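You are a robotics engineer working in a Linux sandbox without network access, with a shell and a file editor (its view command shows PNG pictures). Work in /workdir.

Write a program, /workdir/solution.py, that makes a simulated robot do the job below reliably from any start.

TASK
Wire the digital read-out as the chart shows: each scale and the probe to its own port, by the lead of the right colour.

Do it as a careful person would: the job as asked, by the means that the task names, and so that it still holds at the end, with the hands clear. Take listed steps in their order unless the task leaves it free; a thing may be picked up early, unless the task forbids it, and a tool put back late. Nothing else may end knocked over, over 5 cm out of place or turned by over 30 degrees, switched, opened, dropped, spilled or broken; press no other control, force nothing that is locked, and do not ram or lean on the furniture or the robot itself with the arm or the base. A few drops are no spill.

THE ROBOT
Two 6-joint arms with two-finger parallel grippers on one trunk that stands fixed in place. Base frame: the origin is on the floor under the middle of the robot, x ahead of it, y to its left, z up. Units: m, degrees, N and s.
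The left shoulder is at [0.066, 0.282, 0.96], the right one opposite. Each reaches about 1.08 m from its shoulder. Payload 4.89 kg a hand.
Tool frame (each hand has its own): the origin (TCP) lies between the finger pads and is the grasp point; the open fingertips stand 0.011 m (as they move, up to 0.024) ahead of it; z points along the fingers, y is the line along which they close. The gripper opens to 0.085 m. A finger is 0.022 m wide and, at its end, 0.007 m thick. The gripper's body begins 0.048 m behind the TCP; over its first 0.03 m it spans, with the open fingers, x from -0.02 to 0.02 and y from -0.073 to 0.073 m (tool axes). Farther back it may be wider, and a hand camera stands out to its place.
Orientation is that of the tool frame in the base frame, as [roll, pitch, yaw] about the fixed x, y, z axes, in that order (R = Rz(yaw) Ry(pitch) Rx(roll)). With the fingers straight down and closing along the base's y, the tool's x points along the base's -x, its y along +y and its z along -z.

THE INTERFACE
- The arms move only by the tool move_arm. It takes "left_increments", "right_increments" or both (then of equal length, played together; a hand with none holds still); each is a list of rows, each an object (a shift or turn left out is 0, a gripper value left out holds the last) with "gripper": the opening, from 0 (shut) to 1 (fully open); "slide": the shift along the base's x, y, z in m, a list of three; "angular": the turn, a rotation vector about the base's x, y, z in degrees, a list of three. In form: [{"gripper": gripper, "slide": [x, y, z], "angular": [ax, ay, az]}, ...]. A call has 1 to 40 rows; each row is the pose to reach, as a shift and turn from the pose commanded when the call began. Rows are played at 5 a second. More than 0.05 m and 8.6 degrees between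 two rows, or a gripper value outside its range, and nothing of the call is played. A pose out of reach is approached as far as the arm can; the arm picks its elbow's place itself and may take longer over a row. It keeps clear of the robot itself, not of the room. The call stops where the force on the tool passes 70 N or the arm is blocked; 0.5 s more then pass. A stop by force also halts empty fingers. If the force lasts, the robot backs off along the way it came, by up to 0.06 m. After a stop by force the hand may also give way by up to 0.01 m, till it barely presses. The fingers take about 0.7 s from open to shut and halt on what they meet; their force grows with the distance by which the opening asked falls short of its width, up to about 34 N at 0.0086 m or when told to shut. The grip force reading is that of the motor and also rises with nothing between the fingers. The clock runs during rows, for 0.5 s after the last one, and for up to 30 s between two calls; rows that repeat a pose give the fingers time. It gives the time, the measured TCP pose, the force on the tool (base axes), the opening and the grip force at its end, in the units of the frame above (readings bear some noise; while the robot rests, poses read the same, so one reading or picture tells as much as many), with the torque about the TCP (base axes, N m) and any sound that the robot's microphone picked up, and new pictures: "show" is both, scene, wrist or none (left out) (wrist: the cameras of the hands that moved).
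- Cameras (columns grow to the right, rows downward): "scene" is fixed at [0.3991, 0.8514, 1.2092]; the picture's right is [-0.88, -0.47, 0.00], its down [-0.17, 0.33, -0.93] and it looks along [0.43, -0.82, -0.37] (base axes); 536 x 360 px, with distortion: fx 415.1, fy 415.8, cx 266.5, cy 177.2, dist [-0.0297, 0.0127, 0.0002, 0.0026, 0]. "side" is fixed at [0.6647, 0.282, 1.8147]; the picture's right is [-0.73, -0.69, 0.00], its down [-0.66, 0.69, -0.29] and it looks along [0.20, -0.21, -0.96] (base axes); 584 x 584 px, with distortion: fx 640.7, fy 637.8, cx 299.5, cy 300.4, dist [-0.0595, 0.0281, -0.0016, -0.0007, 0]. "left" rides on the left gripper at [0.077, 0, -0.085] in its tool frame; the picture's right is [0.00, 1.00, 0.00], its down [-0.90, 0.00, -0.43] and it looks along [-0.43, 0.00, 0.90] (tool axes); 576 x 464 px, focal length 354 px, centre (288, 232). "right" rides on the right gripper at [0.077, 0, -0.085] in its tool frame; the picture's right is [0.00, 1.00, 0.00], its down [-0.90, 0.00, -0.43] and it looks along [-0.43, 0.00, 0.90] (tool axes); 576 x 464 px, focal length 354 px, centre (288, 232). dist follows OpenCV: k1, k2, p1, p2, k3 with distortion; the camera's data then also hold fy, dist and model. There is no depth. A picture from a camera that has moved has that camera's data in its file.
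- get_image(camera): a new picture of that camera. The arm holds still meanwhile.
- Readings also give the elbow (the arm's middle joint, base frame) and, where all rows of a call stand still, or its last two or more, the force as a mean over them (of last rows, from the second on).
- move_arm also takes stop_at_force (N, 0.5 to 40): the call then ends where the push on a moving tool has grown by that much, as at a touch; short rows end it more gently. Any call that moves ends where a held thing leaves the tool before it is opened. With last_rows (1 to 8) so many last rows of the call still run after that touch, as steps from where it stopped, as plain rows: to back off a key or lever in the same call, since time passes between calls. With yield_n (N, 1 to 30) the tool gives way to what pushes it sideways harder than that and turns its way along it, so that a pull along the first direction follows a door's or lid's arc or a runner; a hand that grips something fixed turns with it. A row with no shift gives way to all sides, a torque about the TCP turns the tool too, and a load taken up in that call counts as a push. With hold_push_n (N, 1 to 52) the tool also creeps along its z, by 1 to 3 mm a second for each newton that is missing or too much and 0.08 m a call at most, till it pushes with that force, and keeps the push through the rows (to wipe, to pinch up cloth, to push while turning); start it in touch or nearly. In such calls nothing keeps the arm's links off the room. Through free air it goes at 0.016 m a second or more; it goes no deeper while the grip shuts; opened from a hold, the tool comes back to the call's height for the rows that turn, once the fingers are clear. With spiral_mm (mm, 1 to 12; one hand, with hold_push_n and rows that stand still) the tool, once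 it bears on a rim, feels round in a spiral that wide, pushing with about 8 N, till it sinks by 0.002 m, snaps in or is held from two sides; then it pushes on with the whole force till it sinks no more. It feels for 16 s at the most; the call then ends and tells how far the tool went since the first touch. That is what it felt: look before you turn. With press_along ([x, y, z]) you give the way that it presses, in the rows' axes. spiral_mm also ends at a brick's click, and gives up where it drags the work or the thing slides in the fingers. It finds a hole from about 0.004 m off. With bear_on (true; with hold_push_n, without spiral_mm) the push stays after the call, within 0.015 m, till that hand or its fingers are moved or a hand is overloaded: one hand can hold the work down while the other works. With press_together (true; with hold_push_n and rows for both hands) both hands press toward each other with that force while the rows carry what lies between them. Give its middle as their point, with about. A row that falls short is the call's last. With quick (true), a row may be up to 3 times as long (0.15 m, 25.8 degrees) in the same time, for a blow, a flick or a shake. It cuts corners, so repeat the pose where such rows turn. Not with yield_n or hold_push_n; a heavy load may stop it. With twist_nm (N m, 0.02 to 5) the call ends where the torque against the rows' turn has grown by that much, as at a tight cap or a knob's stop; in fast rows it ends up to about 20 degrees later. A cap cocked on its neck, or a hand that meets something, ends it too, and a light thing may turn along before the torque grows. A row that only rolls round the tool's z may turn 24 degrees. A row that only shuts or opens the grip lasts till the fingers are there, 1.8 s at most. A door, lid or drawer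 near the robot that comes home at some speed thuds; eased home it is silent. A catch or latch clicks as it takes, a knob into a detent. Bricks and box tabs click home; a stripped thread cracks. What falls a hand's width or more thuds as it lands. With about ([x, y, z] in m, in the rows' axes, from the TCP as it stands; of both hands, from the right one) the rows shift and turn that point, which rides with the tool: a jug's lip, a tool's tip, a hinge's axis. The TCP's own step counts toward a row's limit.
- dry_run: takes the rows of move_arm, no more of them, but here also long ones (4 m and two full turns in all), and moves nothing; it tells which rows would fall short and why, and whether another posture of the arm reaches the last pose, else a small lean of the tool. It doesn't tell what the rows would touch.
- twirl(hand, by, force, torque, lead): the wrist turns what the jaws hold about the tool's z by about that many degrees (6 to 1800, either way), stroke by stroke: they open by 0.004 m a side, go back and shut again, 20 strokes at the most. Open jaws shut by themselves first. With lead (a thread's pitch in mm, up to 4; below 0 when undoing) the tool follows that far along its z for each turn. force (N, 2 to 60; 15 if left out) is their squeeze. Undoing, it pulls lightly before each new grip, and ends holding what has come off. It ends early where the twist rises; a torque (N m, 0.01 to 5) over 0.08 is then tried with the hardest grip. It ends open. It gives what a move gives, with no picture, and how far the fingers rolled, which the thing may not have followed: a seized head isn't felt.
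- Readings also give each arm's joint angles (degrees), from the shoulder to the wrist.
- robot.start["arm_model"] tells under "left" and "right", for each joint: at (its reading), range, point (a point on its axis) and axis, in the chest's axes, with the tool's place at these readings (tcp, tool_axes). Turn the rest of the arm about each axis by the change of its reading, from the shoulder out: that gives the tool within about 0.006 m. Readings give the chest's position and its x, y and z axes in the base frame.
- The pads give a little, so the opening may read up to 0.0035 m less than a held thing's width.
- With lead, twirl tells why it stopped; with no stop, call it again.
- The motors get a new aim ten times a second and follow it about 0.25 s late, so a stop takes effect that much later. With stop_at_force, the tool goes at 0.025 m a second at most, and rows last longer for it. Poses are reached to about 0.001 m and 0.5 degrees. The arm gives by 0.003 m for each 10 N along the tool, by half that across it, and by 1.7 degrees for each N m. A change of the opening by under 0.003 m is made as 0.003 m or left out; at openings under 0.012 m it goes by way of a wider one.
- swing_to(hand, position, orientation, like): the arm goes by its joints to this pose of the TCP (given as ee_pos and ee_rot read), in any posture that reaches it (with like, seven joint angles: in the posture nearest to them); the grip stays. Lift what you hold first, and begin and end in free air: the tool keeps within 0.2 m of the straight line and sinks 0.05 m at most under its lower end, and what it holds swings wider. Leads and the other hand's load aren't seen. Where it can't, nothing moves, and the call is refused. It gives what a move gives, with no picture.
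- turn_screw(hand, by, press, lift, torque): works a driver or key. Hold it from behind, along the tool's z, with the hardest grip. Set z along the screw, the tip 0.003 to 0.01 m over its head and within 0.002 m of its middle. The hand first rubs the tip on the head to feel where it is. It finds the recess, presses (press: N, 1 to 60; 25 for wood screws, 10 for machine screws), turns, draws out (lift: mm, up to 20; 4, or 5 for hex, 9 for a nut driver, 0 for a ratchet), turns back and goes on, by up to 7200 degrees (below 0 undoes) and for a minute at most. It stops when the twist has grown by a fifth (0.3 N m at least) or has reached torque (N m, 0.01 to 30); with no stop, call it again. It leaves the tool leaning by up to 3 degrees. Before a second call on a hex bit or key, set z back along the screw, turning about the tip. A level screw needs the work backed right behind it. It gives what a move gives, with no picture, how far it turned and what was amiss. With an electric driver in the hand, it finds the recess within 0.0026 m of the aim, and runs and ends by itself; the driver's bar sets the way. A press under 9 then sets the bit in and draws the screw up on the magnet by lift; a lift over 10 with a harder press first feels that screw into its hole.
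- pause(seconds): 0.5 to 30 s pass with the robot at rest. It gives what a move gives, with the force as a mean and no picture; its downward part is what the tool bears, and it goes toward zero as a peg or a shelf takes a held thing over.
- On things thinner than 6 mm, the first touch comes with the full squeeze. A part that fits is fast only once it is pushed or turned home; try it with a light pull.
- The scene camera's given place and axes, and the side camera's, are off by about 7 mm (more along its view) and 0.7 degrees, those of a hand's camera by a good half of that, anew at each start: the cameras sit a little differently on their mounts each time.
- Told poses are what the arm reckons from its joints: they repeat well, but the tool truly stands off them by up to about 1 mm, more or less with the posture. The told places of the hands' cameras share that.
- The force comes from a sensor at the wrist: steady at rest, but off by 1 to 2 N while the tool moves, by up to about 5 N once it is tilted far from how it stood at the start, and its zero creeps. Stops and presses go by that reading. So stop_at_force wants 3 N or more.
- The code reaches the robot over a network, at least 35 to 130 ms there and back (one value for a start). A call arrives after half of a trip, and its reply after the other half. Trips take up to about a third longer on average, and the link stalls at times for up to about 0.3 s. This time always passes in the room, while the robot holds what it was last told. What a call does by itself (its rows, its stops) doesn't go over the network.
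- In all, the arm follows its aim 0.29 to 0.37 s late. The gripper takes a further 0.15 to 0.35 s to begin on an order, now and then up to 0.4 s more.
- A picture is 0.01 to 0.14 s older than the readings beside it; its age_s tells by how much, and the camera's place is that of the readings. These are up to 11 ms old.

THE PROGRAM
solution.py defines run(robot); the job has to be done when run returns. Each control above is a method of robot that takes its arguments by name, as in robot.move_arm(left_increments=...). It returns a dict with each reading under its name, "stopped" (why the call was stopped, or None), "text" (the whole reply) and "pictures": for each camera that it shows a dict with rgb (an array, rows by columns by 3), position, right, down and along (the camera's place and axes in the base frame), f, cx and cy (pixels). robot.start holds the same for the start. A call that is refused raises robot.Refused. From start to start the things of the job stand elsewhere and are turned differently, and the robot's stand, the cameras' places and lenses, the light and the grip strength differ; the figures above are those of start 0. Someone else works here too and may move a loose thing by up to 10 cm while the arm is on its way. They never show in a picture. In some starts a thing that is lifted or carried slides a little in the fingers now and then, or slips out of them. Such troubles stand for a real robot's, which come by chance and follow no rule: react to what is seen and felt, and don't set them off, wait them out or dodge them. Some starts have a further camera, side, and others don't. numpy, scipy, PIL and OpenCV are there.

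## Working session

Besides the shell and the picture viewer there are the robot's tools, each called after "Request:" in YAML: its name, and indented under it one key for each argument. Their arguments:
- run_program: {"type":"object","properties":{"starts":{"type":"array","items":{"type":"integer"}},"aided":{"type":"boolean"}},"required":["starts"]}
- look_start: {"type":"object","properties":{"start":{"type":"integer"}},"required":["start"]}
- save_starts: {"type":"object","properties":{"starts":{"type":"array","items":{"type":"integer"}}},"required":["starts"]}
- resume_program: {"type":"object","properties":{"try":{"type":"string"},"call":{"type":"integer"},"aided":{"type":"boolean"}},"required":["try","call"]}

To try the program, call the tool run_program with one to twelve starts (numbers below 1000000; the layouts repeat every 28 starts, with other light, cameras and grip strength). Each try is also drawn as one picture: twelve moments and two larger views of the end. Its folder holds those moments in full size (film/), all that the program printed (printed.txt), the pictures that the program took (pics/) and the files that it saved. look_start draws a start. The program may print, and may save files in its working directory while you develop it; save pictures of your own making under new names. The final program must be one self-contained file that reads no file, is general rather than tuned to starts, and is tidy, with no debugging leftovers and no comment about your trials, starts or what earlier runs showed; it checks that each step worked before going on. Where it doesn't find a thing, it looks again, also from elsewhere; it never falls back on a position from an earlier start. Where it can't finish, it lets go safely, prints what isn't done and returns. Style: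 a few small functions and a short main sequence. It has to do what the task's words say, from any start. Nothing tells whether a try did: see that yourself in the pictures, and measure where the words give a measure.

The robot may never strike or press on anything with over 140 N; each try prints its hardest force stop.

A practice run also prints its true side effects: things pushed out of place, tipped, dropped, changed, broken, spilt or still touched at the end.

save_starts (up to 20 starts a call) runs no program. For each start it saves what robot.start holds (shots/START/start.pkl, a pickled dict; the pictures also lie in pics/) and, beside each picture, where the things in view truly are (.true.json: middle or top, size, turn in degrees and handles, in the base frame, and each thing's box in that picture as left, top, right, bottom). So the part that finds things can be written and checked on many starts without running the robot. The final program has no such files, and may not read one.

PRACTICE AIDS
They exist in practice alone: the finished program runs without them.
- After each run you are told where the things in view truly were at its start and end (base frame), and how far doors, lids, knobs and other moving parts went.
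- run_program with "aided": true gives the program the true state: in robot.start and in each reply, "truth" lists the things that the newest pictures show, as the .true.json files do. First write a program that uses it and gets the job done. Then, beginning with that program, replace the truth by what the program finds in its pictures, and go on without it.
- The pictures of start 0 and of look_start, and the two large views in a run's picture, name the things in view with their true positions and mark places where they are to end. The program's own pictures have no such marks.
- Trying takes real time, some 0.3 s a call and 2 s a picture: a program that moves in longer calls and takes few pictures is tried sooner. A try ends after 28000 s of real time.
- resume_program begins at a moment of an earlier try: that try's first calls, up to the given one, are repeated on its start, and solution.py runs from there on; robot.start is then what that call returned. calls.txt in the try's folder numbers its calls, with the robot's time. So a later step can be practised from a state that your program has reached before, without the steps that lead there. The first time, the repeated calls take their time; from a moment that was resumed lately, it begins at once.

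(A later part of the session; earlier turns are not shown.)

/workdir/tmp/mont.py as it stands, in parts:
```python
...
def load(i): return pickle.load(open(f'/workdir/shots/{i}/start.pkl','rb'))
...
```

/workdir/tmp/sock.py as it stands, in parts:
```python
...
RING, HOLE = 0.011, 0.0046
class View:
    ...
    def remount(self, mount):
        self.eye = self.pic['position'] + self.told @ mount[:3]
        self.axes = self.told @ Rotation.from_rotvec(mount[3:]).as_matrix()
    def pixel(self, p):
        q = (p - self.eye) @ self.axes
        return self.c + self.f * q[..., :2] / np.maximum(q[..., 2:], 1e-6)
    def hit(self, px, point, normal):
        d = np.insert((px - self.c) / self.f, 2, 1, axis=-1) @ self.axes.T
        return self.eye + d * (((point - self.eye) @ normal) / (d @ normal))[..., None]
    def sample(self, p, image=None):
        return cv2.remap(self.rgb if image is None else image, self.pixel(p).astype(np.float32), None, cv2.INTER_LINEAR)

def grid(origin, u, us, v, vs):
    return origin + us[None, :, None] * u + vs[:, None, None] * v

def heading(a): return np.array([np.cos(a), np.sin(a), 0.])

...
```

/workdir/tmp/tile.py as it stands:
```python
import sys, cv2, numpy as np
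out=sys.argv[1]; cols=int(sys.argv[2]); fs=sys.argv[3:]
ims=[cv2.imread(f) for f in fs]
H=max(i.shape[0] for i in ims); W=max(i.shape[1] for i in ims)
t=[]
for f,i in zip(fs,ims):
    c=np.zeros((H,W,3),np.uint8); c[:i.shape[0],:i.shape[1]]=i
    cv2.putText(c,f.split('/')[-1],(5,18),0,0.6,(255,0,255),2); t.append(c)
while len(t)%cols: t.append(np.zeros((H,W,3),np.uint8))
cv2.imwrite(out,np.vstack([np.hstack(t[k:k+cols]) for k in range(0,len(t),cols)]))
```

```bash
cd /workdir; cat > tmp/sock2.py <<'E'
from sock import *
import sock
def inside(view, p, margin=0):
    px = view.pixel(p)
    return ((px > margin) & (px < np.array(view.rgb.shape[1::-1]) - 1 - margin)).all(-1)
def ring_scores(view, points):
    r = np.hypot(*np.mgrid[-13:14, -13:14]) * 0.001
    shape = cv2.GaussianBlur(np.where(r < HOLE, -0.4, r < RING).astype(np.float32), (0, 0), 0.7)
    flat = view.sample(points, np.log(cv2.GaussianBlur(view.rgb, (0, 0), 0.7).max(2) + 20))
    return np.pad(cv2.matchTemplate(flat, shape, cv2.TM_CCOEFF_NORMED), 13) * inside(view, points, 10)
def find_rings(view):
    best = []
    for x in np.arange(0.74, 1.04, 0.005):
        pts = grid(x * X, Y, view.eye[1] + np.arange(-0.35, 0.35, 0.001), Z, np.arange(0.66, 0.88, 0.001))
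        s = ring_scores(view, pts)
        for i, j in zip(*np.nonzero((s > 0.62) & (s == cv2.dilate(s, np.ones((9, 9)))))):
            best.append((s[i, j], pts[i, j]))
    out = []
    for s, p in sorted(best, key=lambda b: -b[0]):
        if all(np.linalg.norm(view.pixel(p) - view.pixel(q)) > 12 for _, q in out):
            out.append((s, p))
    return out

def ring_edge(view, centre, yaw):
    n, side = heading(yaw), heading(yaw + np.pi / 2)
    best = (0, None)
    for shift in np.arange(-0.02, 0.021, 0.005):
        c = centre + shift * (centre - view.eye) / np.linalg.norm(centre - view.eye)
        span = np.arange(-0.03, 0.0301, 0.001)
        pts = grid(c, side, span, Z, span)
        s = ring_scores(view, pts)
        if s.max() > best[0]: best = (s.max(), pts[np.unravel_index(s.argmax(), s.shape)])
    if best[0] < 0.75: return None
    c = best[1]
    a = np.linspace(0, 2 * np.pi, 48, endpoint=False)
    spokes = np.cos(a)[:, None] * side + np.sin(a)[:, None] * Z
    r = np.arange(0.008, 0.014, 0.0001)
    pts = c + spokes[:, None] * r[None, :, None]
    if not inside(view, pts, 1).all(): return None
    prof = cv2.GaussianBlur(view.sample(pts).max(2), (0, 0), 3, sigmaY=0.01)
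    drop = np.maximum(-np.gradient(prof, axis=1), 0)
    w = np.maximum(drop - 0.6 * drop.max(1, keepdims=True), 0) + 1e-9
    rr = (w * r).sum(1) / w.sum(1)
    return view.pixel(c + spokes * rr[:, None])

def adjust(obs, socks, freeR=False):
    def res(v):
        out = []
        for vw in {o[0] for o in obs}: vw.remount(v[:6])
        S = v[7:].reshape(-1, 4)
        for vw, k, px in obs:
            c, n = S[k, :3], heading(S[k, 3])
            p = vw.hit(px, c, n)
            out.append((np.linalg.norm(p - c, axis=1) - v[6]) / np.linalg.norm(c - vw.eye) * vw.f)
        return np.concatenate(out + [v[:3] / 0.01, v[3:6] / 0.02, S[:, 3] / 0.3, (S[:, :3] - socks[:, :3]).ravel() / 0.05])
    r = least_squares(res, np.r_[np.zeros(6), RING, socks.ravel()], loss='soft_l1', f_scale=0.4, x_scale=0.001)
    res(r.x)
    return r.x[:6], r.x[6], r.x[7:].reshape(-1, 4), r.fun

if __name__ == '__main__':
  for st in (0, 6, 12, 18):
    log = pickle.load(open(f'/workdir/runs/004_start{st}/log.pkl', 'rb'))
    found = []
    for k, (h, o) in enumerate(log):
        if k % 10 < 2: found += find_rings(View(o['pictures'][h]))
    print(st, 'scores', np.round(sorted(s for s, p in found), 2))
    S = []
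    for s, p in sorted(found, key=lambda b: -b[0]):
        if s > 0.75 and all(abs(p[1] - q[1]) > 0.025 for q in S): S.append(p)
    S = np.array([np.r_[p, 0] for p in sorted(S, key=lambda p: -p[1])])
    for hand in ('left', 'right'):
        views = [View(o['pictures'][h]) for h, o in log if h == hand][:8]
        T = S.copy()
        for it in range(2):
            obs = [(v, k, e) for v in views for k in range(len(T)) if inside(v, T[k, :3], 10) and (e := ring_edge(v, T[k, :3], T[k, 3])) is not None]
            t = time.time()
            m, R, T, f = adjust(obs, T)
        cnt = [sum(o[1] == k for o in obs) for k in range(len(T))]
        print(hand, 'mount mm', m[:3] * 1000, 'deg', np.degrees(m[3:]), 'R %.2f' % (R * 1000), 'med res %.2f' % np.median(abs(f)), f'{time.time()-t:.1f}s')
        print('   ', ' | '.join(f'{c}: {s[0]*1000:.1f} {s[1]*1000:.1f} {s[2]*1000:.1f} {np.degrees(s[3]):.1f}' for c, s in zip(cnt, T) if c > 1))
E
cd tmp; python3 sock2.py
```

```text
0 scores [0.94 0.94 0.94 0.94 0.94 0.94 0.95 0.95 0.95 0.95 0.95 0.95 0.95 0.95 0.96 0.96 0.97 0.97 0.97 0.97]
left mount mm [-0.4898  2.8802 -6.5169] deg [0.3101 0.0828 0.185 ] R 11.19 med res 0.14 0.5s
    4: 892.9 405.0 774.0 0.9 | 7: 893.0 295.1 774.1 0.4 | 7: 892.9 158.3 774.2 -0.0 | 6: 892.9 106.4 774.3 -0.3 | 5: 892.9 54.5 774.3 -0.6 | 4: 892.8 2.7 774.4 -0.9
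right mount mm [-1.7538 -2.1062 -6.4783] deg [-0.0503 -0.6932 -0.0172] R 11.27 med res 0.14 0.3s
    2: 892.6 53.3 773.4 0.7 | 2: 892.7 1.5 773.4 -0.5 | 6: 892.6 -135.4 773.5 0.6 | 8: 892.5 -245.3 773.6 -0.1
6 scores [0.88 0.92 0.93 0.94 0.94 0.94 0.94 0.94 0.95 0.95 0.96 0.96 0.96 0.96 0.97 0.97 0.97 0.97]
left mount mm [-3.4337  3.9555  3.7176] deg [-0.2437  0.2482 -0.0847] R 11.08 med res 0.19 0.3s
    7: 842.9 304.9 775.0 0.5 | 8: 842.9 195.1 775.0 0.0 | 3: 842.9 58.1 774.8 -0.1 | 2: 842.4 6.3 775.3 0.6 | 2: 842.7 -45.7 775.1 0.5
right mount mm [ 1.0526 -0.7587  0.1399] deg [ 0.3586 -0.0556 -0.2368] R 11.22 med res 0.16 0.4s
    2: 843.8 56.4 775.3 -0.1 | 2: 843.6 4.2 775.3 -0.6 | 3: 843.1 -48.0 775.5 -0.0 | 7: 843.1 -236.8 775.0 0.1 | 4: 842.8 -347.0 774.8 -0.2
12 scores [0.92 0.93 0.94 0.94 0.94 0.95 0.96 0.96 0.96 0.96 0.96 0.97 0.97 0.97 0.97 0.97 0.97 0.97 0.97]
left mount mm [-0.4891  2.062   5.3034] deg [ 0.0729 -0.1473 -0.0259] R 11.18 med res 0.13 0.3s
    8: 842.5 205.1 774.7 -0.1 | 5: 842.4 95.2 774.7 0.1 | 2: 843.0 -42.1 774.2 -0.2
right mount mm [-2.5631  0.0862 -6.8918] deg [-0.3432 -0.6252  0.4275] R 11.14 med res 0.19 0.5s
    3: 843.5 -42.7 774.6 1.1 | 6: 843.2 -94.7 774.8 0.1 | 6: 843.1 -146.8 774.8 0.4 | 8: 843.1 -198.8 774.9 -0.1 | 6: 842.9 -335.7 775.1 -0.4 | 2: 843.9 -446.5 774.3 -0.4
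18 scores [0.92 0.94 0.95 0.95 0.96 0.96 0.96 0.96 0.96 0.96 0.96 0.96 0.96 0.97 0.97 0.97 0.97 0.97 0.97 0.97]
left mount mm [-6.0996  0.0247 -2.6899] deg [-0.101  -0.3513  0.0389] R 11.10 med res 0.16 1.2s
    3: 892.4 404.5 773.2 1.1 | 7: 891.8 294.3 773.3 0.1 | 7: 891.6 157.5 773.3 -0.3 | 6: 891.4 105.6 773.4 -0.2 | 5: 891.5 105.6 773.3 0.0 | 5: 891.3 53.8 773.4 -0.6 | 3: 891.1 2.0 773.4 -0.3
right mount mm [ 1.3272 -0.9701  8.2838] deg [-0.1252  0.0781  0.2384] R 11.25 med res 0.13 0.4s
    2: 893.4 54.0 773.7 1.2 | 2: 893.1 1.7 773.9 0.5 | 6: 892.9 -135.5 774.1 0.5 | 6: 892.9 -135.5 774.1 0.5 | 7: 892.8 -245.5 774.4 -0.3
```

```bash
cd /workdir; cat > tmp/lib1.py <<'E'
import cv2, pickle, time
import numpy as np
from scipy.optimize import least_squares
from scipy.spatial.transform import Rotation
np.set_printoptions(precision=4, suppress=True, linewidth=200)

X, Y, Z = np.eye(3)
RING, HOLE = 0.0112, 0.0046

def heading(angle):
    return np.array([np.cos(angle), np.sin(angle), 0.0])

def unit(v):
    return v / np.linalg.norm(v)

def grid(origin, u, us, v, vs):
    return origin + us[None, :, None] * u + vs[:, None, None] * v

def tool(yaw, lean=0.0, roll=0.0):
    return Rotation.from_euler('yxz', [np.pi - lean, roll, yaw])

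class View:
    def __init__(self, pic, mount):
        self.rgb = np.asarray(pic['rgb'], np.float32)
        self.f, self.c = pic['f'], np.array([pic['cx'], pic['cy']]) - 0.5
        self.told_eye = np.array(pic['position'])
        self.told_axes = Rotation.from_matrix(np.column_stack([pic['right'], pic['down'], pic['along']])).as_matrix()
        self.remount(mount)
    def remount(self, mount):
        self.eye = self.told_eye + self.told_axes @ mount[:3]
        self.axes = self.told_axes @ Rotation.from_rotvec(mount[3:]).as_matrix()
    def pixel(self, p):
        q = (p - self.eye) @ self.axes
        return self.c + self.f * q[..., :2] / np.maximum(q[..., 2:], 1e-6)
    def hit(self, px, point, normal):
        d = np.insert((px - self.c) / self.f, 2, 1, axis=-1) @ self.axes.T
        return self.eye + d * (((point - self.eye) @ normal) / (d @ normal))[..., None]
    def sample(self, p, image=None):
        return cv2.remap(self.rgb if image is None else image, self.pixel(p).astype(np.float32), None, cv2.INTER_LINEAR)
    def inside(self, p, margin):
        px = self.pixel(p)
        return ((px > margin) & (px < np.array(self.rgb.shape[1::-1]) - 1 - margin)).all(-1)

class Hand:
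    def __init__(self, robot, name):
        self.robot, self.name, self.side = robot, name, 1 if name == 'left' else -1
        self.mount = np.zeros(6)
        self.read(robot.start)
    def read(self, reply):
        self.pos = np.array(reply[self.name + '_ee_pos'])
        self.rot = Rotation.from_euler('xyz', reply[self.name + '_ee_rot'], degrees=True)
        self.force = np.array(reply[self.name + '_force'])
        self.width = reply[self.name + '_width']
        self.reply = reply
        return reply
    def rows(self, pos, rot, grip=None, step=0.035, rest=1):
        shift = np.zeros(3) if pos is None else pos - self.pos
        turn = np.zeros(3) if rot is None else (rot * self.rot.inv()).as_rotvec(degrees=True)
        n = min(40 - rest, 1 + int(max(np.linalg.norm(shift) / step, np.linalg.norm(turn) / 8)))
        rows = [{'slide': list(shift * min(k / n, 1)), 'angular': list(turn * min(k / n, 1))} for k in range(1, n + 1 + rest)]
        return rows if grip is None else [dict(r, gripper=grip / 0.085) for r in rows]
    def move(self, pos=None, rot=None, grip=None, step=0.035, rest=1, **options):
        return self.read(self.robot.move_arm(**{self.name + '_increments': self.rows(pos, rot, grip, step, rest)}, **options))
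    def look(self):
        r = self.robot.get_image(camera=self.name)
        return View(r['pictures'][self.name], self.mount)

def ring_scores(view, points):
    r = np.hypot(*np.mgrid[-13:14, -13:14]) * 0.001
    shape = cv2.GaussianBlur(np.where(r < HOLE, -0.4, r < RING).astype(np.float32), (0, 0), 0.7)
    flat = view.sample(points, np.log(cv2.GaussianBlur(view.rgb, (0, 0), 0.7).max(2) + 20))
    return np.pad(cv2.matchTemplate(flat, shape, cv2.TM_CCOEFF_NORMED), 13) * view.inside(points, 10)

def find_rings(view):
    peaks = []
    for x in np.arange(0.74, 1.04, 0.005):
        pts = grid(x * X, Y, view.eye[1] + np.arange(-0.35, 0.35, 0.001), Z, np.arange(0.66, 0.88, 0.001))
        s = ring_scores(view, pts)
        peaks += [(s[i, j], pts[i, j]) for i, j in np.argwhere((s > 0.78) & (s == cv2.dilate(s, np.ones((9, 9)))))]
    out = []
    for s, p in sorted(peaks, key=lambda b: -b[0]):
        if all(np.linalg.norm(view.pixel(p) - view.pixel(q)) > 12 for q in out):
            out.append(p)
    return out

def ring_edge(view, centre, yaw):
    side, best = heading(yaw + np.pi / 2), (0, None)
    span = np.arange(-0.03, 0.0301, 0.001)
    for shift in np.arange(-0.02, 0.021, 0.005):
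        pts = grid(centre + shift * unit(centre - view.eye), side, span, Z, span)
        s = ring_scores(view, pts)
        if s.max() > best[0]: best = (s.max(), pts[np.unravel_index(s.argmax(), s.shape)])
    if best[0] < 0.78: return None
    c = best[1]
    a = np.linspace(0, 2 * np.pi, 48, endpoint=False)
    spokes = np.cos(a)[:, None] * side + np.sin(a)[:, None] * Z
    r = np.arange(0.008, 0.014, 0.0001)
    pts = c + spokes[:, None] * r[None, :, None]
    if not view.inside(pts, 1).all(): return None
    prof = cv2.GaussianBlur(view.sample(pts).max(2), (0, 0), 3, sigmaY=0.01)
    drop = np.maximum(-np.gradient(prof, axis=1), 0)
    w = np.maximum(drop - 0.6 * drop.max(1, keepdims=True), 0) + 1e-9
    return view.pixel(c + spokes * ((w * r).sum(1) / w.sum(1))[:, None])

def adjust(views, socks):
    obs = [(v, k, e) for v in views for k, s in enumerate(socks) if v.inside(s[:3], 10) and (e := ring_edge(v, s[:3], s[3])) is not None]
    def res(v):
        out = []
        for vw in views: vw.remount(v[:6])
        S = v[6:].reshape(-1, 4)
        for vw, k, px in obs:
            c, n = S[k, :3], heading(S[k, 3])
            out.append((np.linalg.norm(vw.hit(px, c, n) - c, axis=1) - RING) / np.linalg.norm(c - vw.eye) * vw.f)
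        return np.concatenate(out + [v[:3] / 0.01, v[3:6] / 0.02, S[:, 3] / 0.3, (S[:, :3] - socks[:, :3]).ravel() / 0.05])
    r = least_squares(res, np.r_[np.zeros(6), socks.ravel()], loss='soft_l1', f_scale=0.4, x_scale=0.001)
    res(r.x)
    return r.x[:6], r.x[6:].reshape(-1, 4)

def quick_cal(H):
    rad = np.radians
    s = H.side
    views = []
    for p, yaw, pitch in [((0.66, 0.30, 0.93), 0, 35), ((0.66, 0.08, 0.93), 0, 35),
                          ((0.80, 0.08, 0.86), 0, 25), ((0.80, 0.20, 0.86), 0, 25), ((0.80, 0.32, 0.86), 0, 25),
                          ((0.80, 0.30, 0.86), -45, 20), ((0.80, 0.24, 0.86), 0, -5), ((0.80, 0.18, 0.86), 45, 20)]:
        H.move(np.array([p[0], s * p[1], p[2]]), tool(rad(s * yaw), rad(pitch)))
        views.append(H.look())
    S = []
    for p in find_rings(views[0]) + find_rings(views[1]):
        if all(abs(p[1] - q[1]) > 0.03 for q in S): S.append(p)
    S = np.array([np.r_[p, 0] for p in sorted(S, key=lambda p: -p[1] * s)])
    for it in range(2): H.mount, S = adjust(views, S)
    print(H.mount, '\n', S)
    return S
E
cat tmp/lib1.py > solution.py; cat >> solution.py <<'E'

def run(robot):
    rad = np.radians
    H = Hand(robot, 'left')
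    S = quick_cal(H)
    def say(t): print(t, H.pos, H.rot.as_euler('xyz', degrees=True).round(1), H.force, H.width, H.reply['left_grasp_force'], H.reply['stopped'])
    print(robot.dry_run(left_increments=H.rows(np.array([0.87, -0.1, 0.79]), tool(0, 0), step=1)[-1:]))
    print(robot.dry_run(left_increments=H.rows(np.array([0.87, 0.1, 0.79]), tool(0, 0), step=1)[-1:]))
    H.move(np.array([0.72, 0.40, 0.80]), tool(0), grip=0.026, rest=4)
    H.move(np.array([0.72, 0.40, 0.77])); say('above')
    H.move(np.array([0.72, 0.40, 0.755]), step=0.001, stop_at_force=4); say('touch')
    H.read(robot.pause(seconds=0.5)); say('touch')
    H.move(H.pos + 0.05 * Z)
    for name, c, yaw, sock, lean in [('green', np.array([0.68, 0.23, 0.748]), 98, S[1], 0), ('yellow', np.array([0.757, 0.305, 0.748]), 99, S[0], 15)]:
        d = heading(rad(yaw)); R = tool(rad(yaw), rad(lean))
        low = 0.024 * np.cos(rad(lean)) + 0.011 * np.sin(rad(lean))
        tcp = c - 0.008 * d - d * np.tan(rad(lean)) * (low + 0.001 - 0.008); tcp[2] = 0.74 + low + 0.001
        H.move(tcp + 0.06 * Z, R, grip=0.085, rest=3); H.look()
        H.move(tcp + 0.02 * Z, R, grip=0.03, rest=3); H.look()
        H.move(tcp, R, step=0.005); say('down'); H.look()
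        H.move(grip=0, rest=3); say('shut'); H.look()
        tip = H.rot.inv().apply(c + 0.026 * d - H.pos); print('tip in tool', tip)
        H.move(H.pos + 0.05 * Z, step=0.015, show='both'); say('lift')
        R = tool(0, rad(lean))
        pre = sock[:3] - 0.01 * X - R.apply(tip)
        H.move(pre - 0.02 * X + 0.03 * Z, R, show='both'); say('near')
        H.move(pre, R, step=0.01); H.move(pre, R, show='both'); say('pre')
        H.move(pre + 0.008 * X, step=0.004); say('8')
        for k in range(24):
            H.read(robot.move_arm(left_increments=[{'slide': [0.001, 0, 0]}] * 2)); say('depth %.1f' % ((H.pos - pre)[0] * 1000 - 10))
            if 'sound' in H.reply['text'] or 'click' in H.reply['text']: print(H.reply['text'])
            if k in (5, 10): H.look()
            if np.linalg.norm(H.force) > 48: break
        H.look()
        H.move(grip=0.03, rest=3, show='both'); say('open')
        H.move(H.pos + 0.06 * Z - 0.02 * X, step=0.015, grip=0.03); H.move(grip=0.085, rest=3, show='both')
E
```

```text
(no output)
```

Request:
run_program:
  starts: [0]
  aided: true

```text
start 0: the program ran to its end; ended at 149 s after 109 calls; force stops 0; side effects: none; picture: runs/005_start0/film.png
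truly, at the start (base frame, m): red lead middle [0.807, 0.221, 0.744]; red plug middle [0.864, 0.468, 0.748], turned -5.0 degrees; red plug middle [0.655, 0.027, 0.748], turned 127.0 degrees; green lead middle [0.702, -0.028, 0.743]; green plug middle [0.68, 0.23, 0.748], turned 8.0 degrees; green plug middle [0.724, -0.286, 0.748], turned -176.0 degrees; blue lead middle [0.863, 0.135, 0.744]; blue plug middle [0.812, 0.383, 0.748], turned 21.0 degrees; blue plug middle [0.863, -0.123, 0.748], turned -178.0 degrees; yellow lead middle [0.799, 0.049, 0.743]; yellow plug middle [0.757, 0.305, 0.748], turned -171.0 degrees; yellow plug middle [0.842, -0.207, 0.748], turned 10.0 degrees
truly, at the end (base frame, m): red lead middle [0.807, 0.222, 0.744]; red plug middle [0.867, 0.468, 0.748], turned 175.0 degrees; red plug middle [0.657, 0.024, 0.748], turned -56.0 degrees; green lead middle [0.735, 0.131, 0.749]; green plug middle [0.88, 0.295, 0.774], turned -88.0 degrees; green plug middle [0.703, -0.119, 0.748], turned 180.0 degrees; blue lead middle [0.863, 0.135, 0.744]; blue plug middle [0.812, 0.383, 0.748], turned 21.0 degrees; blue plug middle [0.863, -0.123, 0.748], turned -178.0 degrees; yellow lead middle [0.768, 0.227, 0.749]; yellow plug middle [0.88, 0.405, 0.774], turned -89.0 degrees; yellow plug middle [0.799, -0.021, 0.748], turned -164.0 degrees
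6 34.0 None
near [0.8237 0.4051 0.824 ] [ 180.    15.3 -179.9] [ 0.7 -0.4  0. ] 0.016 33.9 None
pre [0.843  0.4052 0.7939] [-180.    15.1 -179.9] [0.9 0.  0. ] 0.016 33.7 None
8 [0.8514 0.4051 0.7935] [-180.    15.1 -179.9] [ 0.6 -0.3 -0.1] 0.016 33.5 None
depth -0.7 [0.8526 0.4048 0.7932] [-180.    15.1 -179.9] [ 0.6 -0.3 -0.1] 0.016 34.0 None
depth 0.2 [0.8535 0.4054 0.7932] [-180.    15.1 -179.9] [ 0.5 -0.7 -0.3] 0.016 34.2 None
depth 1.2 [0.8545 0.4051 0.7934] [-180.    15.1 -179.9] [ 0.7  0.  -0.2] 0.016 33.5 None
depth 2.0 [0.8553 0.4058 0.793 ] [-180.    15.1 -179.9] [ 0.4 -0.2 -0.1] 0.016 34.2 None
depth 3.0 [0.8563 0.4053 0.7931] [-179.9   15.1 -179.9] [-0.7 -0.9  0.2] 0.016 34.0 None
depth 3.7 [0.857  0.4053 0.7934] [-179.9   15.  -180. ] [-1.5 -2.3  0.1] 0.016 33.8 None
depth 4.3 [0.8576 0.4049 0.7933] [-180.    15.  -179.8] [-2.6 -0.2  0.3] 0.016 34.1 None
depth 5.9 [0.8592 0.4051 0.7934] [-179.9   15.  -179.9] [-1.4 -0.5  0.4] 0.016 33.9 None
depth 6.0 [0.8593 0.4052 0.7935] [-179.9   15.  -179.9] [-2.7 -0.9  0.6] 0.016 33.6 None
depth 7.4 [0.8607 0.4052 0.7933] [-179.9   14.8 -179.9] [-3.7 -0.3  1.1] 0.016 33.2 None
depth 7.4 [0.8607 0.4051 0.7933] [-179.9   14.8 -179.9] [-3.7 -0.1  1.3] 0.016 33.0 None
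depth 8.5 [0.8618 0.4051 0.7934] [-179.9   14.7 -179.9] [-5.6 -0.3  1.6] 0.016 33.6 None
depth 9.1 [0.8624 0.4051 0.7932] [-179.9   14.7 -180. ] [-7.1 -0.4  1.4] 0.016 33.5 None
depth 9.7 [0.863  0.4051 0.7933] [-179.9   14.6 -180. ] [-8.7 -1.2  1.4] 0.016 34.0 None
depth 11.0 [0.8643 0.4053 0.7933] [-179.9   14.6 -179.9] [-8.4  0.2  1.4] 0.016 33.5 None
depth 11.4 [0.8647 0.4055 0.7933] [-179.9   14.6 -180. ] [-8.7 -1.3  1.4] 0.016 33.8 None
depth 12.4 [0.8657 0.405  0.7933] [-179.9   14.6 -179.9] [-8.8  0.5  1.2] 0.016 33.9 None
depth 13.3 [0.8666 0.4052 0.7933] [-179.9   14.6 -179.9] [-9.1  0.9  1.3] 0.016 33.8 None
depth 13.6 [0.8669 0.4053 0.7933] [-179.9   14.6 -180. ] [-8.9 -0.7  1.3] 0.016 33.4 None
depth 13.7 [0.867  0.4052 0.7933] [-179.9   14.3 -179.9] [-14.2   0.    2.4] 0.016 34.0 None
depth 13.8 [0.8671 0.4052 0.7934] [-179.9   14.1  180. ] [-17.7  -0.5   2.7] 0.016 33.2 None
depth 13.8 [0.8671 0.4052 0.7934] [ 180.    14.  -179.9] [-19.2   1.4   2.8] 0.016 34.0 None
depth 14.3 [0.8676 0.4052 0.7934] [-180.    13.9 -180. ] [-22.6   0.3   3.2] 0.016 34.0 None
depth 14.4 [0.8677 0.4052 0.7935] [ 180.    13.6 -179.9] [-26.5   1.3   3.9] 0.016 34.1 None
open [0.8678 0.4052 0.7935] [ 180.    13.6 -179.9] [0.4 0.2 0.3] 0.0296 0.0 None
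```

```bash
cd /workdir; head -75 runs/005_start0/printed.txt | cut -c1-420; ls runs/005_start0/pics | grep png | tr '\n' ' '
```

```text
[-0.0005  0.0025 -0.0072  0.0049  0.0011  0.0029] 
 [[ 0.8924  0.4051  0.7742  0.0132]
 [ 0.8926  0.2952  0.774   0.0069]
 [ 0.8927  0.1581  0.7741 -0.0036]
 [ 0.8927  0.106   0.7741 -0.0032]
 [ 0.8928  0.054   0.7742 -0.0059]
 [ 0.8926  0.0021  0.7744 -0.0167]
 [ 0.8876 -0.1319  0.7768 -0.0128]]
{'stopped': None, 'text': 'left hand would fall short: row 1 (row 1: joint 3 at its end (1 is at the shoulder); short by 0.044 m and 7.0 degrees; no clear posture reaches the last pose from here; it does with the tool turned by [-21.0, -21.0, 0.0] degrees about the base axes)', 'left hand would fall short': 'row 1 (row 1: joint 3 at its end (1 is at the shoulder); short by 0.044 m and 7.0 degrees; no clear posture re
{'stopped': None, 'text': 'every row is in reach', 'every row is in reach': '', 'truth': [{'name': 'red lead', 'centre': [0.807, 0.221, 0.744], 'corners': [[0.861, 0.433, 0.748], [0.684, 0.046, 0.748], [0.684, 0.046, 0.748], [0.861, 0.433, 0.748]], 'top_z': 0.748}, {'name': 'red plug', 'centre': [0.864, 0.468, 0.748], 'size': [0.016, 0.016, 0.052], 'yaw': -5.0, 'tilt': 90, 'foot_top_z': [0.739, 0.757]}, {'name': 'red
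above [0.7203 0.4001 0.7691] [-179.9    0.   180. ] [0.4 0.1 0.4] 0.0258 0.1 None
touch [0.7207 0.4    0.7638] [-180.    0.  180.] [0.4 0.1 0.5] 0.0262 0.0 stopped in row 9 (left hand): the force on the tool changed by as much as was asked; the commanded pose now lies on the row's line, as far along as the tool got
touch [0.7207 0.4001 0.7638] [-179.9    0.1  180. ] [ 0.4 -0.1  0.4] 0.0258 0.1 None
down [0.6813 0.2222 0.7651] [179.9   0.2 -81.8] [ 0.8  0.3 -0.1] 0.03 0.1 None
shut [0.6812 0.2222 0.7651] [179.9   0.3 -81.8] [0.3 0.3 0.1] 0.0156 33.8 None
tip in tool [-0.0338 -0.      0.0173]
lift [0.681  0.2219 0.8154] [179.9   0.3 -81.8] [ 0.4  0.1 -1.2] 0.0156 33.7 None
near [0.829  0.2955 0.8209] [-180.    -0.2  179.7] [ 0.   0.  -0.5] 0.016 33.2 None
pre [0.8492 0.2942 0.7922] [-180.    -0.3  179.7] [ 0.2 -0.1  0.3] 0.016 34.0 None
8 [0.8565 0.296  0.7903] [-180.    -0.3  179.7] [ 0.3  0.5 -0.2] 0.016 33.4 None
depth -1.2 [0.8576 0.2963 0.7904] [-180.    -0.3  179.7] [ 0.1  0.4 -0.2] 0.016 34.7 None
depth -0.0 [0.8588 0.2958 0.7913] [-180.    -0.4  179.7] [ 0.2  0.4 -0.2] 0.016 33.8 None
depth 1.2 [0.86   0.2961 0.7913] [-180.    -0.4  179.7] [ 0.2 -0.2 -0.3] 0.016 33.5 None
depth 1.6 [0.8604 0.2953 0.7914] [-179.9   -0.3  179.6] [-1.  -1.5  0.6] 0.016 33.7 None
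depth 2.1 [0.8609 0.2954 0.7913] [-179.9   -0.3  179.6] [-2.1 -1.5  2.1] 0.016 33.7 None
depth 3.2 [0.862  0.2954 0.7912] [-179.9   -0.3  179.6] [-2.4 -1.7  2.2] 0.016 33.4 None
depth 3.9 [0.8627 0.2953 0.7914] [-179.9   -0.4  179.6] [-3.9 -1.9  1.7] 0.016 33.8 None
depth 4.6 [0.8634 0.2954 0.7912] [-179.9   -0.4  179.6] [-5.6 -2.9  2.1] 0.016 33.9 None
depth 6.6 [0.8654 0.2953 0.7913] [-179.9   -0.3  179.7] [-3.2 -0.6  1.6] 0.016 33.6 None
depth 6.6 [0.8654 0.2954 0.7914] [-179.9   -0.4  179.6] [-3.9 -1.2  1. ] 0.016 34.2 None
depth 7.0 [0.8658 0.2954 0.7915] [180.   -0.4 179.7] [-6.8 -0.5  3. ] 0.016 33.5 None
depth 7.4 [0.8662 0.2954 0.7915] [180.   -0.5 179.7] [-8.3 -0.4  3.9] 0.016 33.3 None
depth 8.3 [0.8671 0.2955 0.7914] [-179.9   -0.6  179.6] [-10.4  -1.    4.2] 0.016 33.7 None
depth 8.5 [0.8673 0.2955 0.7914] [-179.9   -0.6  179.6] [-11.1  -1.2   4.2] 0.016 33.6 None
depth 8.9 [0.8677 0.2951 0.7914] [180.   -0.8 179.7] [-14.3   0.    4.6] 0.0156 33.6 None
depth 9.2 [0.868  0.2951 0.7915] [180.   -0.8 179.7] [-15.6   0.1   4.4] 0.0156 33.8 None
depth 11.9 [0.8707 0.2954 0.7914] [-179.9   -0.6  179.6] [-10.5  -1.3   3.7] 0.0156 33.1 None
depth 13.2 [0.872  0.2955 0.7914] [-179.9   -0.6  179.6] [-10.5  -1.3   3.9] 0.0156 33.8 None
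depth 13.3 [0.8721 0.2955 0.7914] [-179.9   -0.6  179.7] [-11.7  -1.5   4.1] 0.0156 33.5 None
depth 13.3 [0.8721 0.2954 0.7914] [-179.9   -0.7  179.8] [-17.1  -0.3   5. ] 0.0156 33.7 None
depth 13.4 [0.8722 0.2954 0.7914] [180.   -0.8 179.7] [-20.1  -0.9   5.5] 0.016 34.1 None
depth 13.6 [0.8724 0.2953 0.7912] [180.   -1.1 179.8] [-24.    0.    5.8] 0.016 34.1 None
depth 13.7 [0.8725 0.2951 0.7912] [-180.    -1.3  179.8] [-25.6  -0.9   4.6] 0.016 34.2 None
depth 13.8 [0.8726 0.2951 0.7911] [-180.    -1.4  179.8] [-26.2  -0.8   5.3] 0.016 33.6 None
open [0.8726 0.2951 0.7911] [-180.    -1.3  179.8] [ 0.3 -0.1  0.4] 0.0304 0.0 None
down [0.7591 0.292  0.7675] [-180.    14.9  -81. ] [-0.3  0.4  0.4] 0.0304 0.1 None
shut [0.7591 0.2921 0.7675] [-180.    14.9  -81. ] [-0.4  0.1  0.4] 0.016 33.9 None
tip in tool [-0.0327  0.0001  0.0289]
lift [0.7592 0.2919 0.8169] [-180.   15.  -81.] [-0.5  0.4 -0.9] 0.016 34.0 None
near [0.8237 0.4051 0.824 ] [ 180.    15.3 -179.9] [ 0.7 -0.4  0. ] 0.016 33.9 None
pre [0.843  0.4052 0.7939] [-180.    15.1 -179.9] [0.9 0.  0. ] 0.016 33.7 None
8 [0.8514 0.4051 0.7935] [-180.    15.1 -179.9] [ 0.6 -0.3 -0.1] 0.016 33.5 None
depth -0.7 [0.8526 0.4048 0.7932] [-180.    15.1 -179.9] [ 0.6 -0.3 -0.1] 0.016 34.0 None
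depth 0.2 [0.8535 0.4054 0.7932] [-180.    15.1 -179.9] [ 0.5 -0.7 -0.3] 0.016 34.2 None
depth 1.2 [0.8545 0.4051 0.7934] [-180.    15.1 -179.9] [ 0.7  0.  -0.2] 0.016 33.5 None
depth 2.0 [0.8553 0.4058 0.793 ] [-180.    15.1 -179.9] [ 0.4 -0.2 -0.1] 0.016 34.2 None
depth 3.0 [0.8563 0.4053 0.7931] [-179.9   15.1 -179.9] [-0.7 -0.9  0.2] 0.016 34.0 None
depth 3.7 [0.857  0.4053 0.7934] [-179.9   15.  -180. ] [-1.5 -2.3  0.1] 0.016 33.8 None
depth 4.3 [0.8576 0.4049 0.7933] [-180.    15.  -179.8] [-2.6 -0.2  0.3] 0.016 34.1 None
depth 5.9 [0.8592 0.4051 0.7934] [-179.9   15.  -179.9] [-1.4 -0.5  0.4] 0.016 33.9 None
depth 6.0 [0.8593 0.4052 0.7935] [-179.9   15.  -179.9] [-2.7 -0.9  0.6] 0.016 33.6 None
depth 7.4 [0.8607 0.4052 0.7933] [-179.9   14.8 -179.9] [-3.7 -0.3  1.1] 0.016 33.2 None
depth 7.4 [0.8607 0.4051 0.7933] [-179.9   14.8 -179.9] [-3.7 -0.1  1.3] 0.016 33.0 None
depth 8.5 [0.8618 0.4051 0.7934] [-179.9   14.7 -179.9] [-5.6 -0.3  1.6] 0.016 33.6 None
depth 9.1 [0.8624 0.4051 0.7932] [-179.9   14.7 -180. ] [-7.1 -0.4  1.4] 0.016 33.5 None
depth 9.7 [0.863  0.4051 0.7933] [-179.9   14.6 -180. ] [-8.7 -1.2  1.4] 0.016 34.0 None
depth 11.0 [0.8643 0.4053 0.7933] [-179.9   14.6 -179.9] [-8.4  0.2  1.4] 0.016 33.5 None
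depth 11.4 [0.8647 0.4055 0.7933] [-179.9   14.6 -180. ] [-8.7 -1.3  1.4] 0.016 33.8 None
depth 12.4 [0.8657 0.405  0.7933] [-179.9   14.6 -179.9] [-8.8  0.5  1.2] 0.016 33.9 None
depth 13.3 [0.8666 0.4052 0.7933] [-179.9   14.6 -179.9] [-9.1  0.9  1.3] 0.016 33.8 None
depth 13.6 [0.8669 0.4053 0.7933] [-179.9   14.6 -180. ] [-8.9 -0.7  1.3] 0.016 33.4 None
depth 13.7 [0.867  0.4052 0.7933] [-179.9   14.3 -179.9] [-14.2   0.    2.4] 0.016 34.0 None
depth 13.8 [0.8671 0.4052 0.7934] [-179.9   14.1  180. ] [-17.7  -0.5   2.7] 0.016 33.2 None
depth 13.8 [0.8671 0.4052 0.7934] [ 180.    14.  -179.9] [-19.2   1.4   2.8] 0.016 34.0 None
depth 14.3 [0.8676 0.4052 0.7934] [-180.    13.9 -180. ] [-22.6   0.3   3.2] 0.016 34.0 None
000_left.png 000_right.png 000_scene.png 000_side.png 002_left.png 004_left.png 007_left.png 009_left.png 011_left.png 014_left.png 016_left.png 018_left.png 031_left.png 033_left.png 035_left.png 038_left.png 039_left.png 039_scene.png 040_left.png 040_scene.png 042_left.png 042_scene.png 051_left.png 058_left.png 075_left.png 076_left.png 076_scene.png 078_left.png 078_scene.png 080_left.png 083_left.png 085_left.png 087_left.png 088_left.png 088_scene.png 089_left.png 089_scene.png 091_left.png 091_scene.png 100_left.png 107_left.png 123_left.png 124_left.png 124_scene.png 126_left.png 126_scene.png 
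```

```bash
cd /workdir/runs/005_start0/pics; python3 /workdir/tmp/tile.py /workdir/tmp/a.png 3 031_left.png 035_left.png 039_left.png 040_left.png 042_left.png 076_left.png 089_left.png 091_left.png 124_left.png 040_scene.png 078_scene.png 126_scene.png
```

```text
(no output)
```

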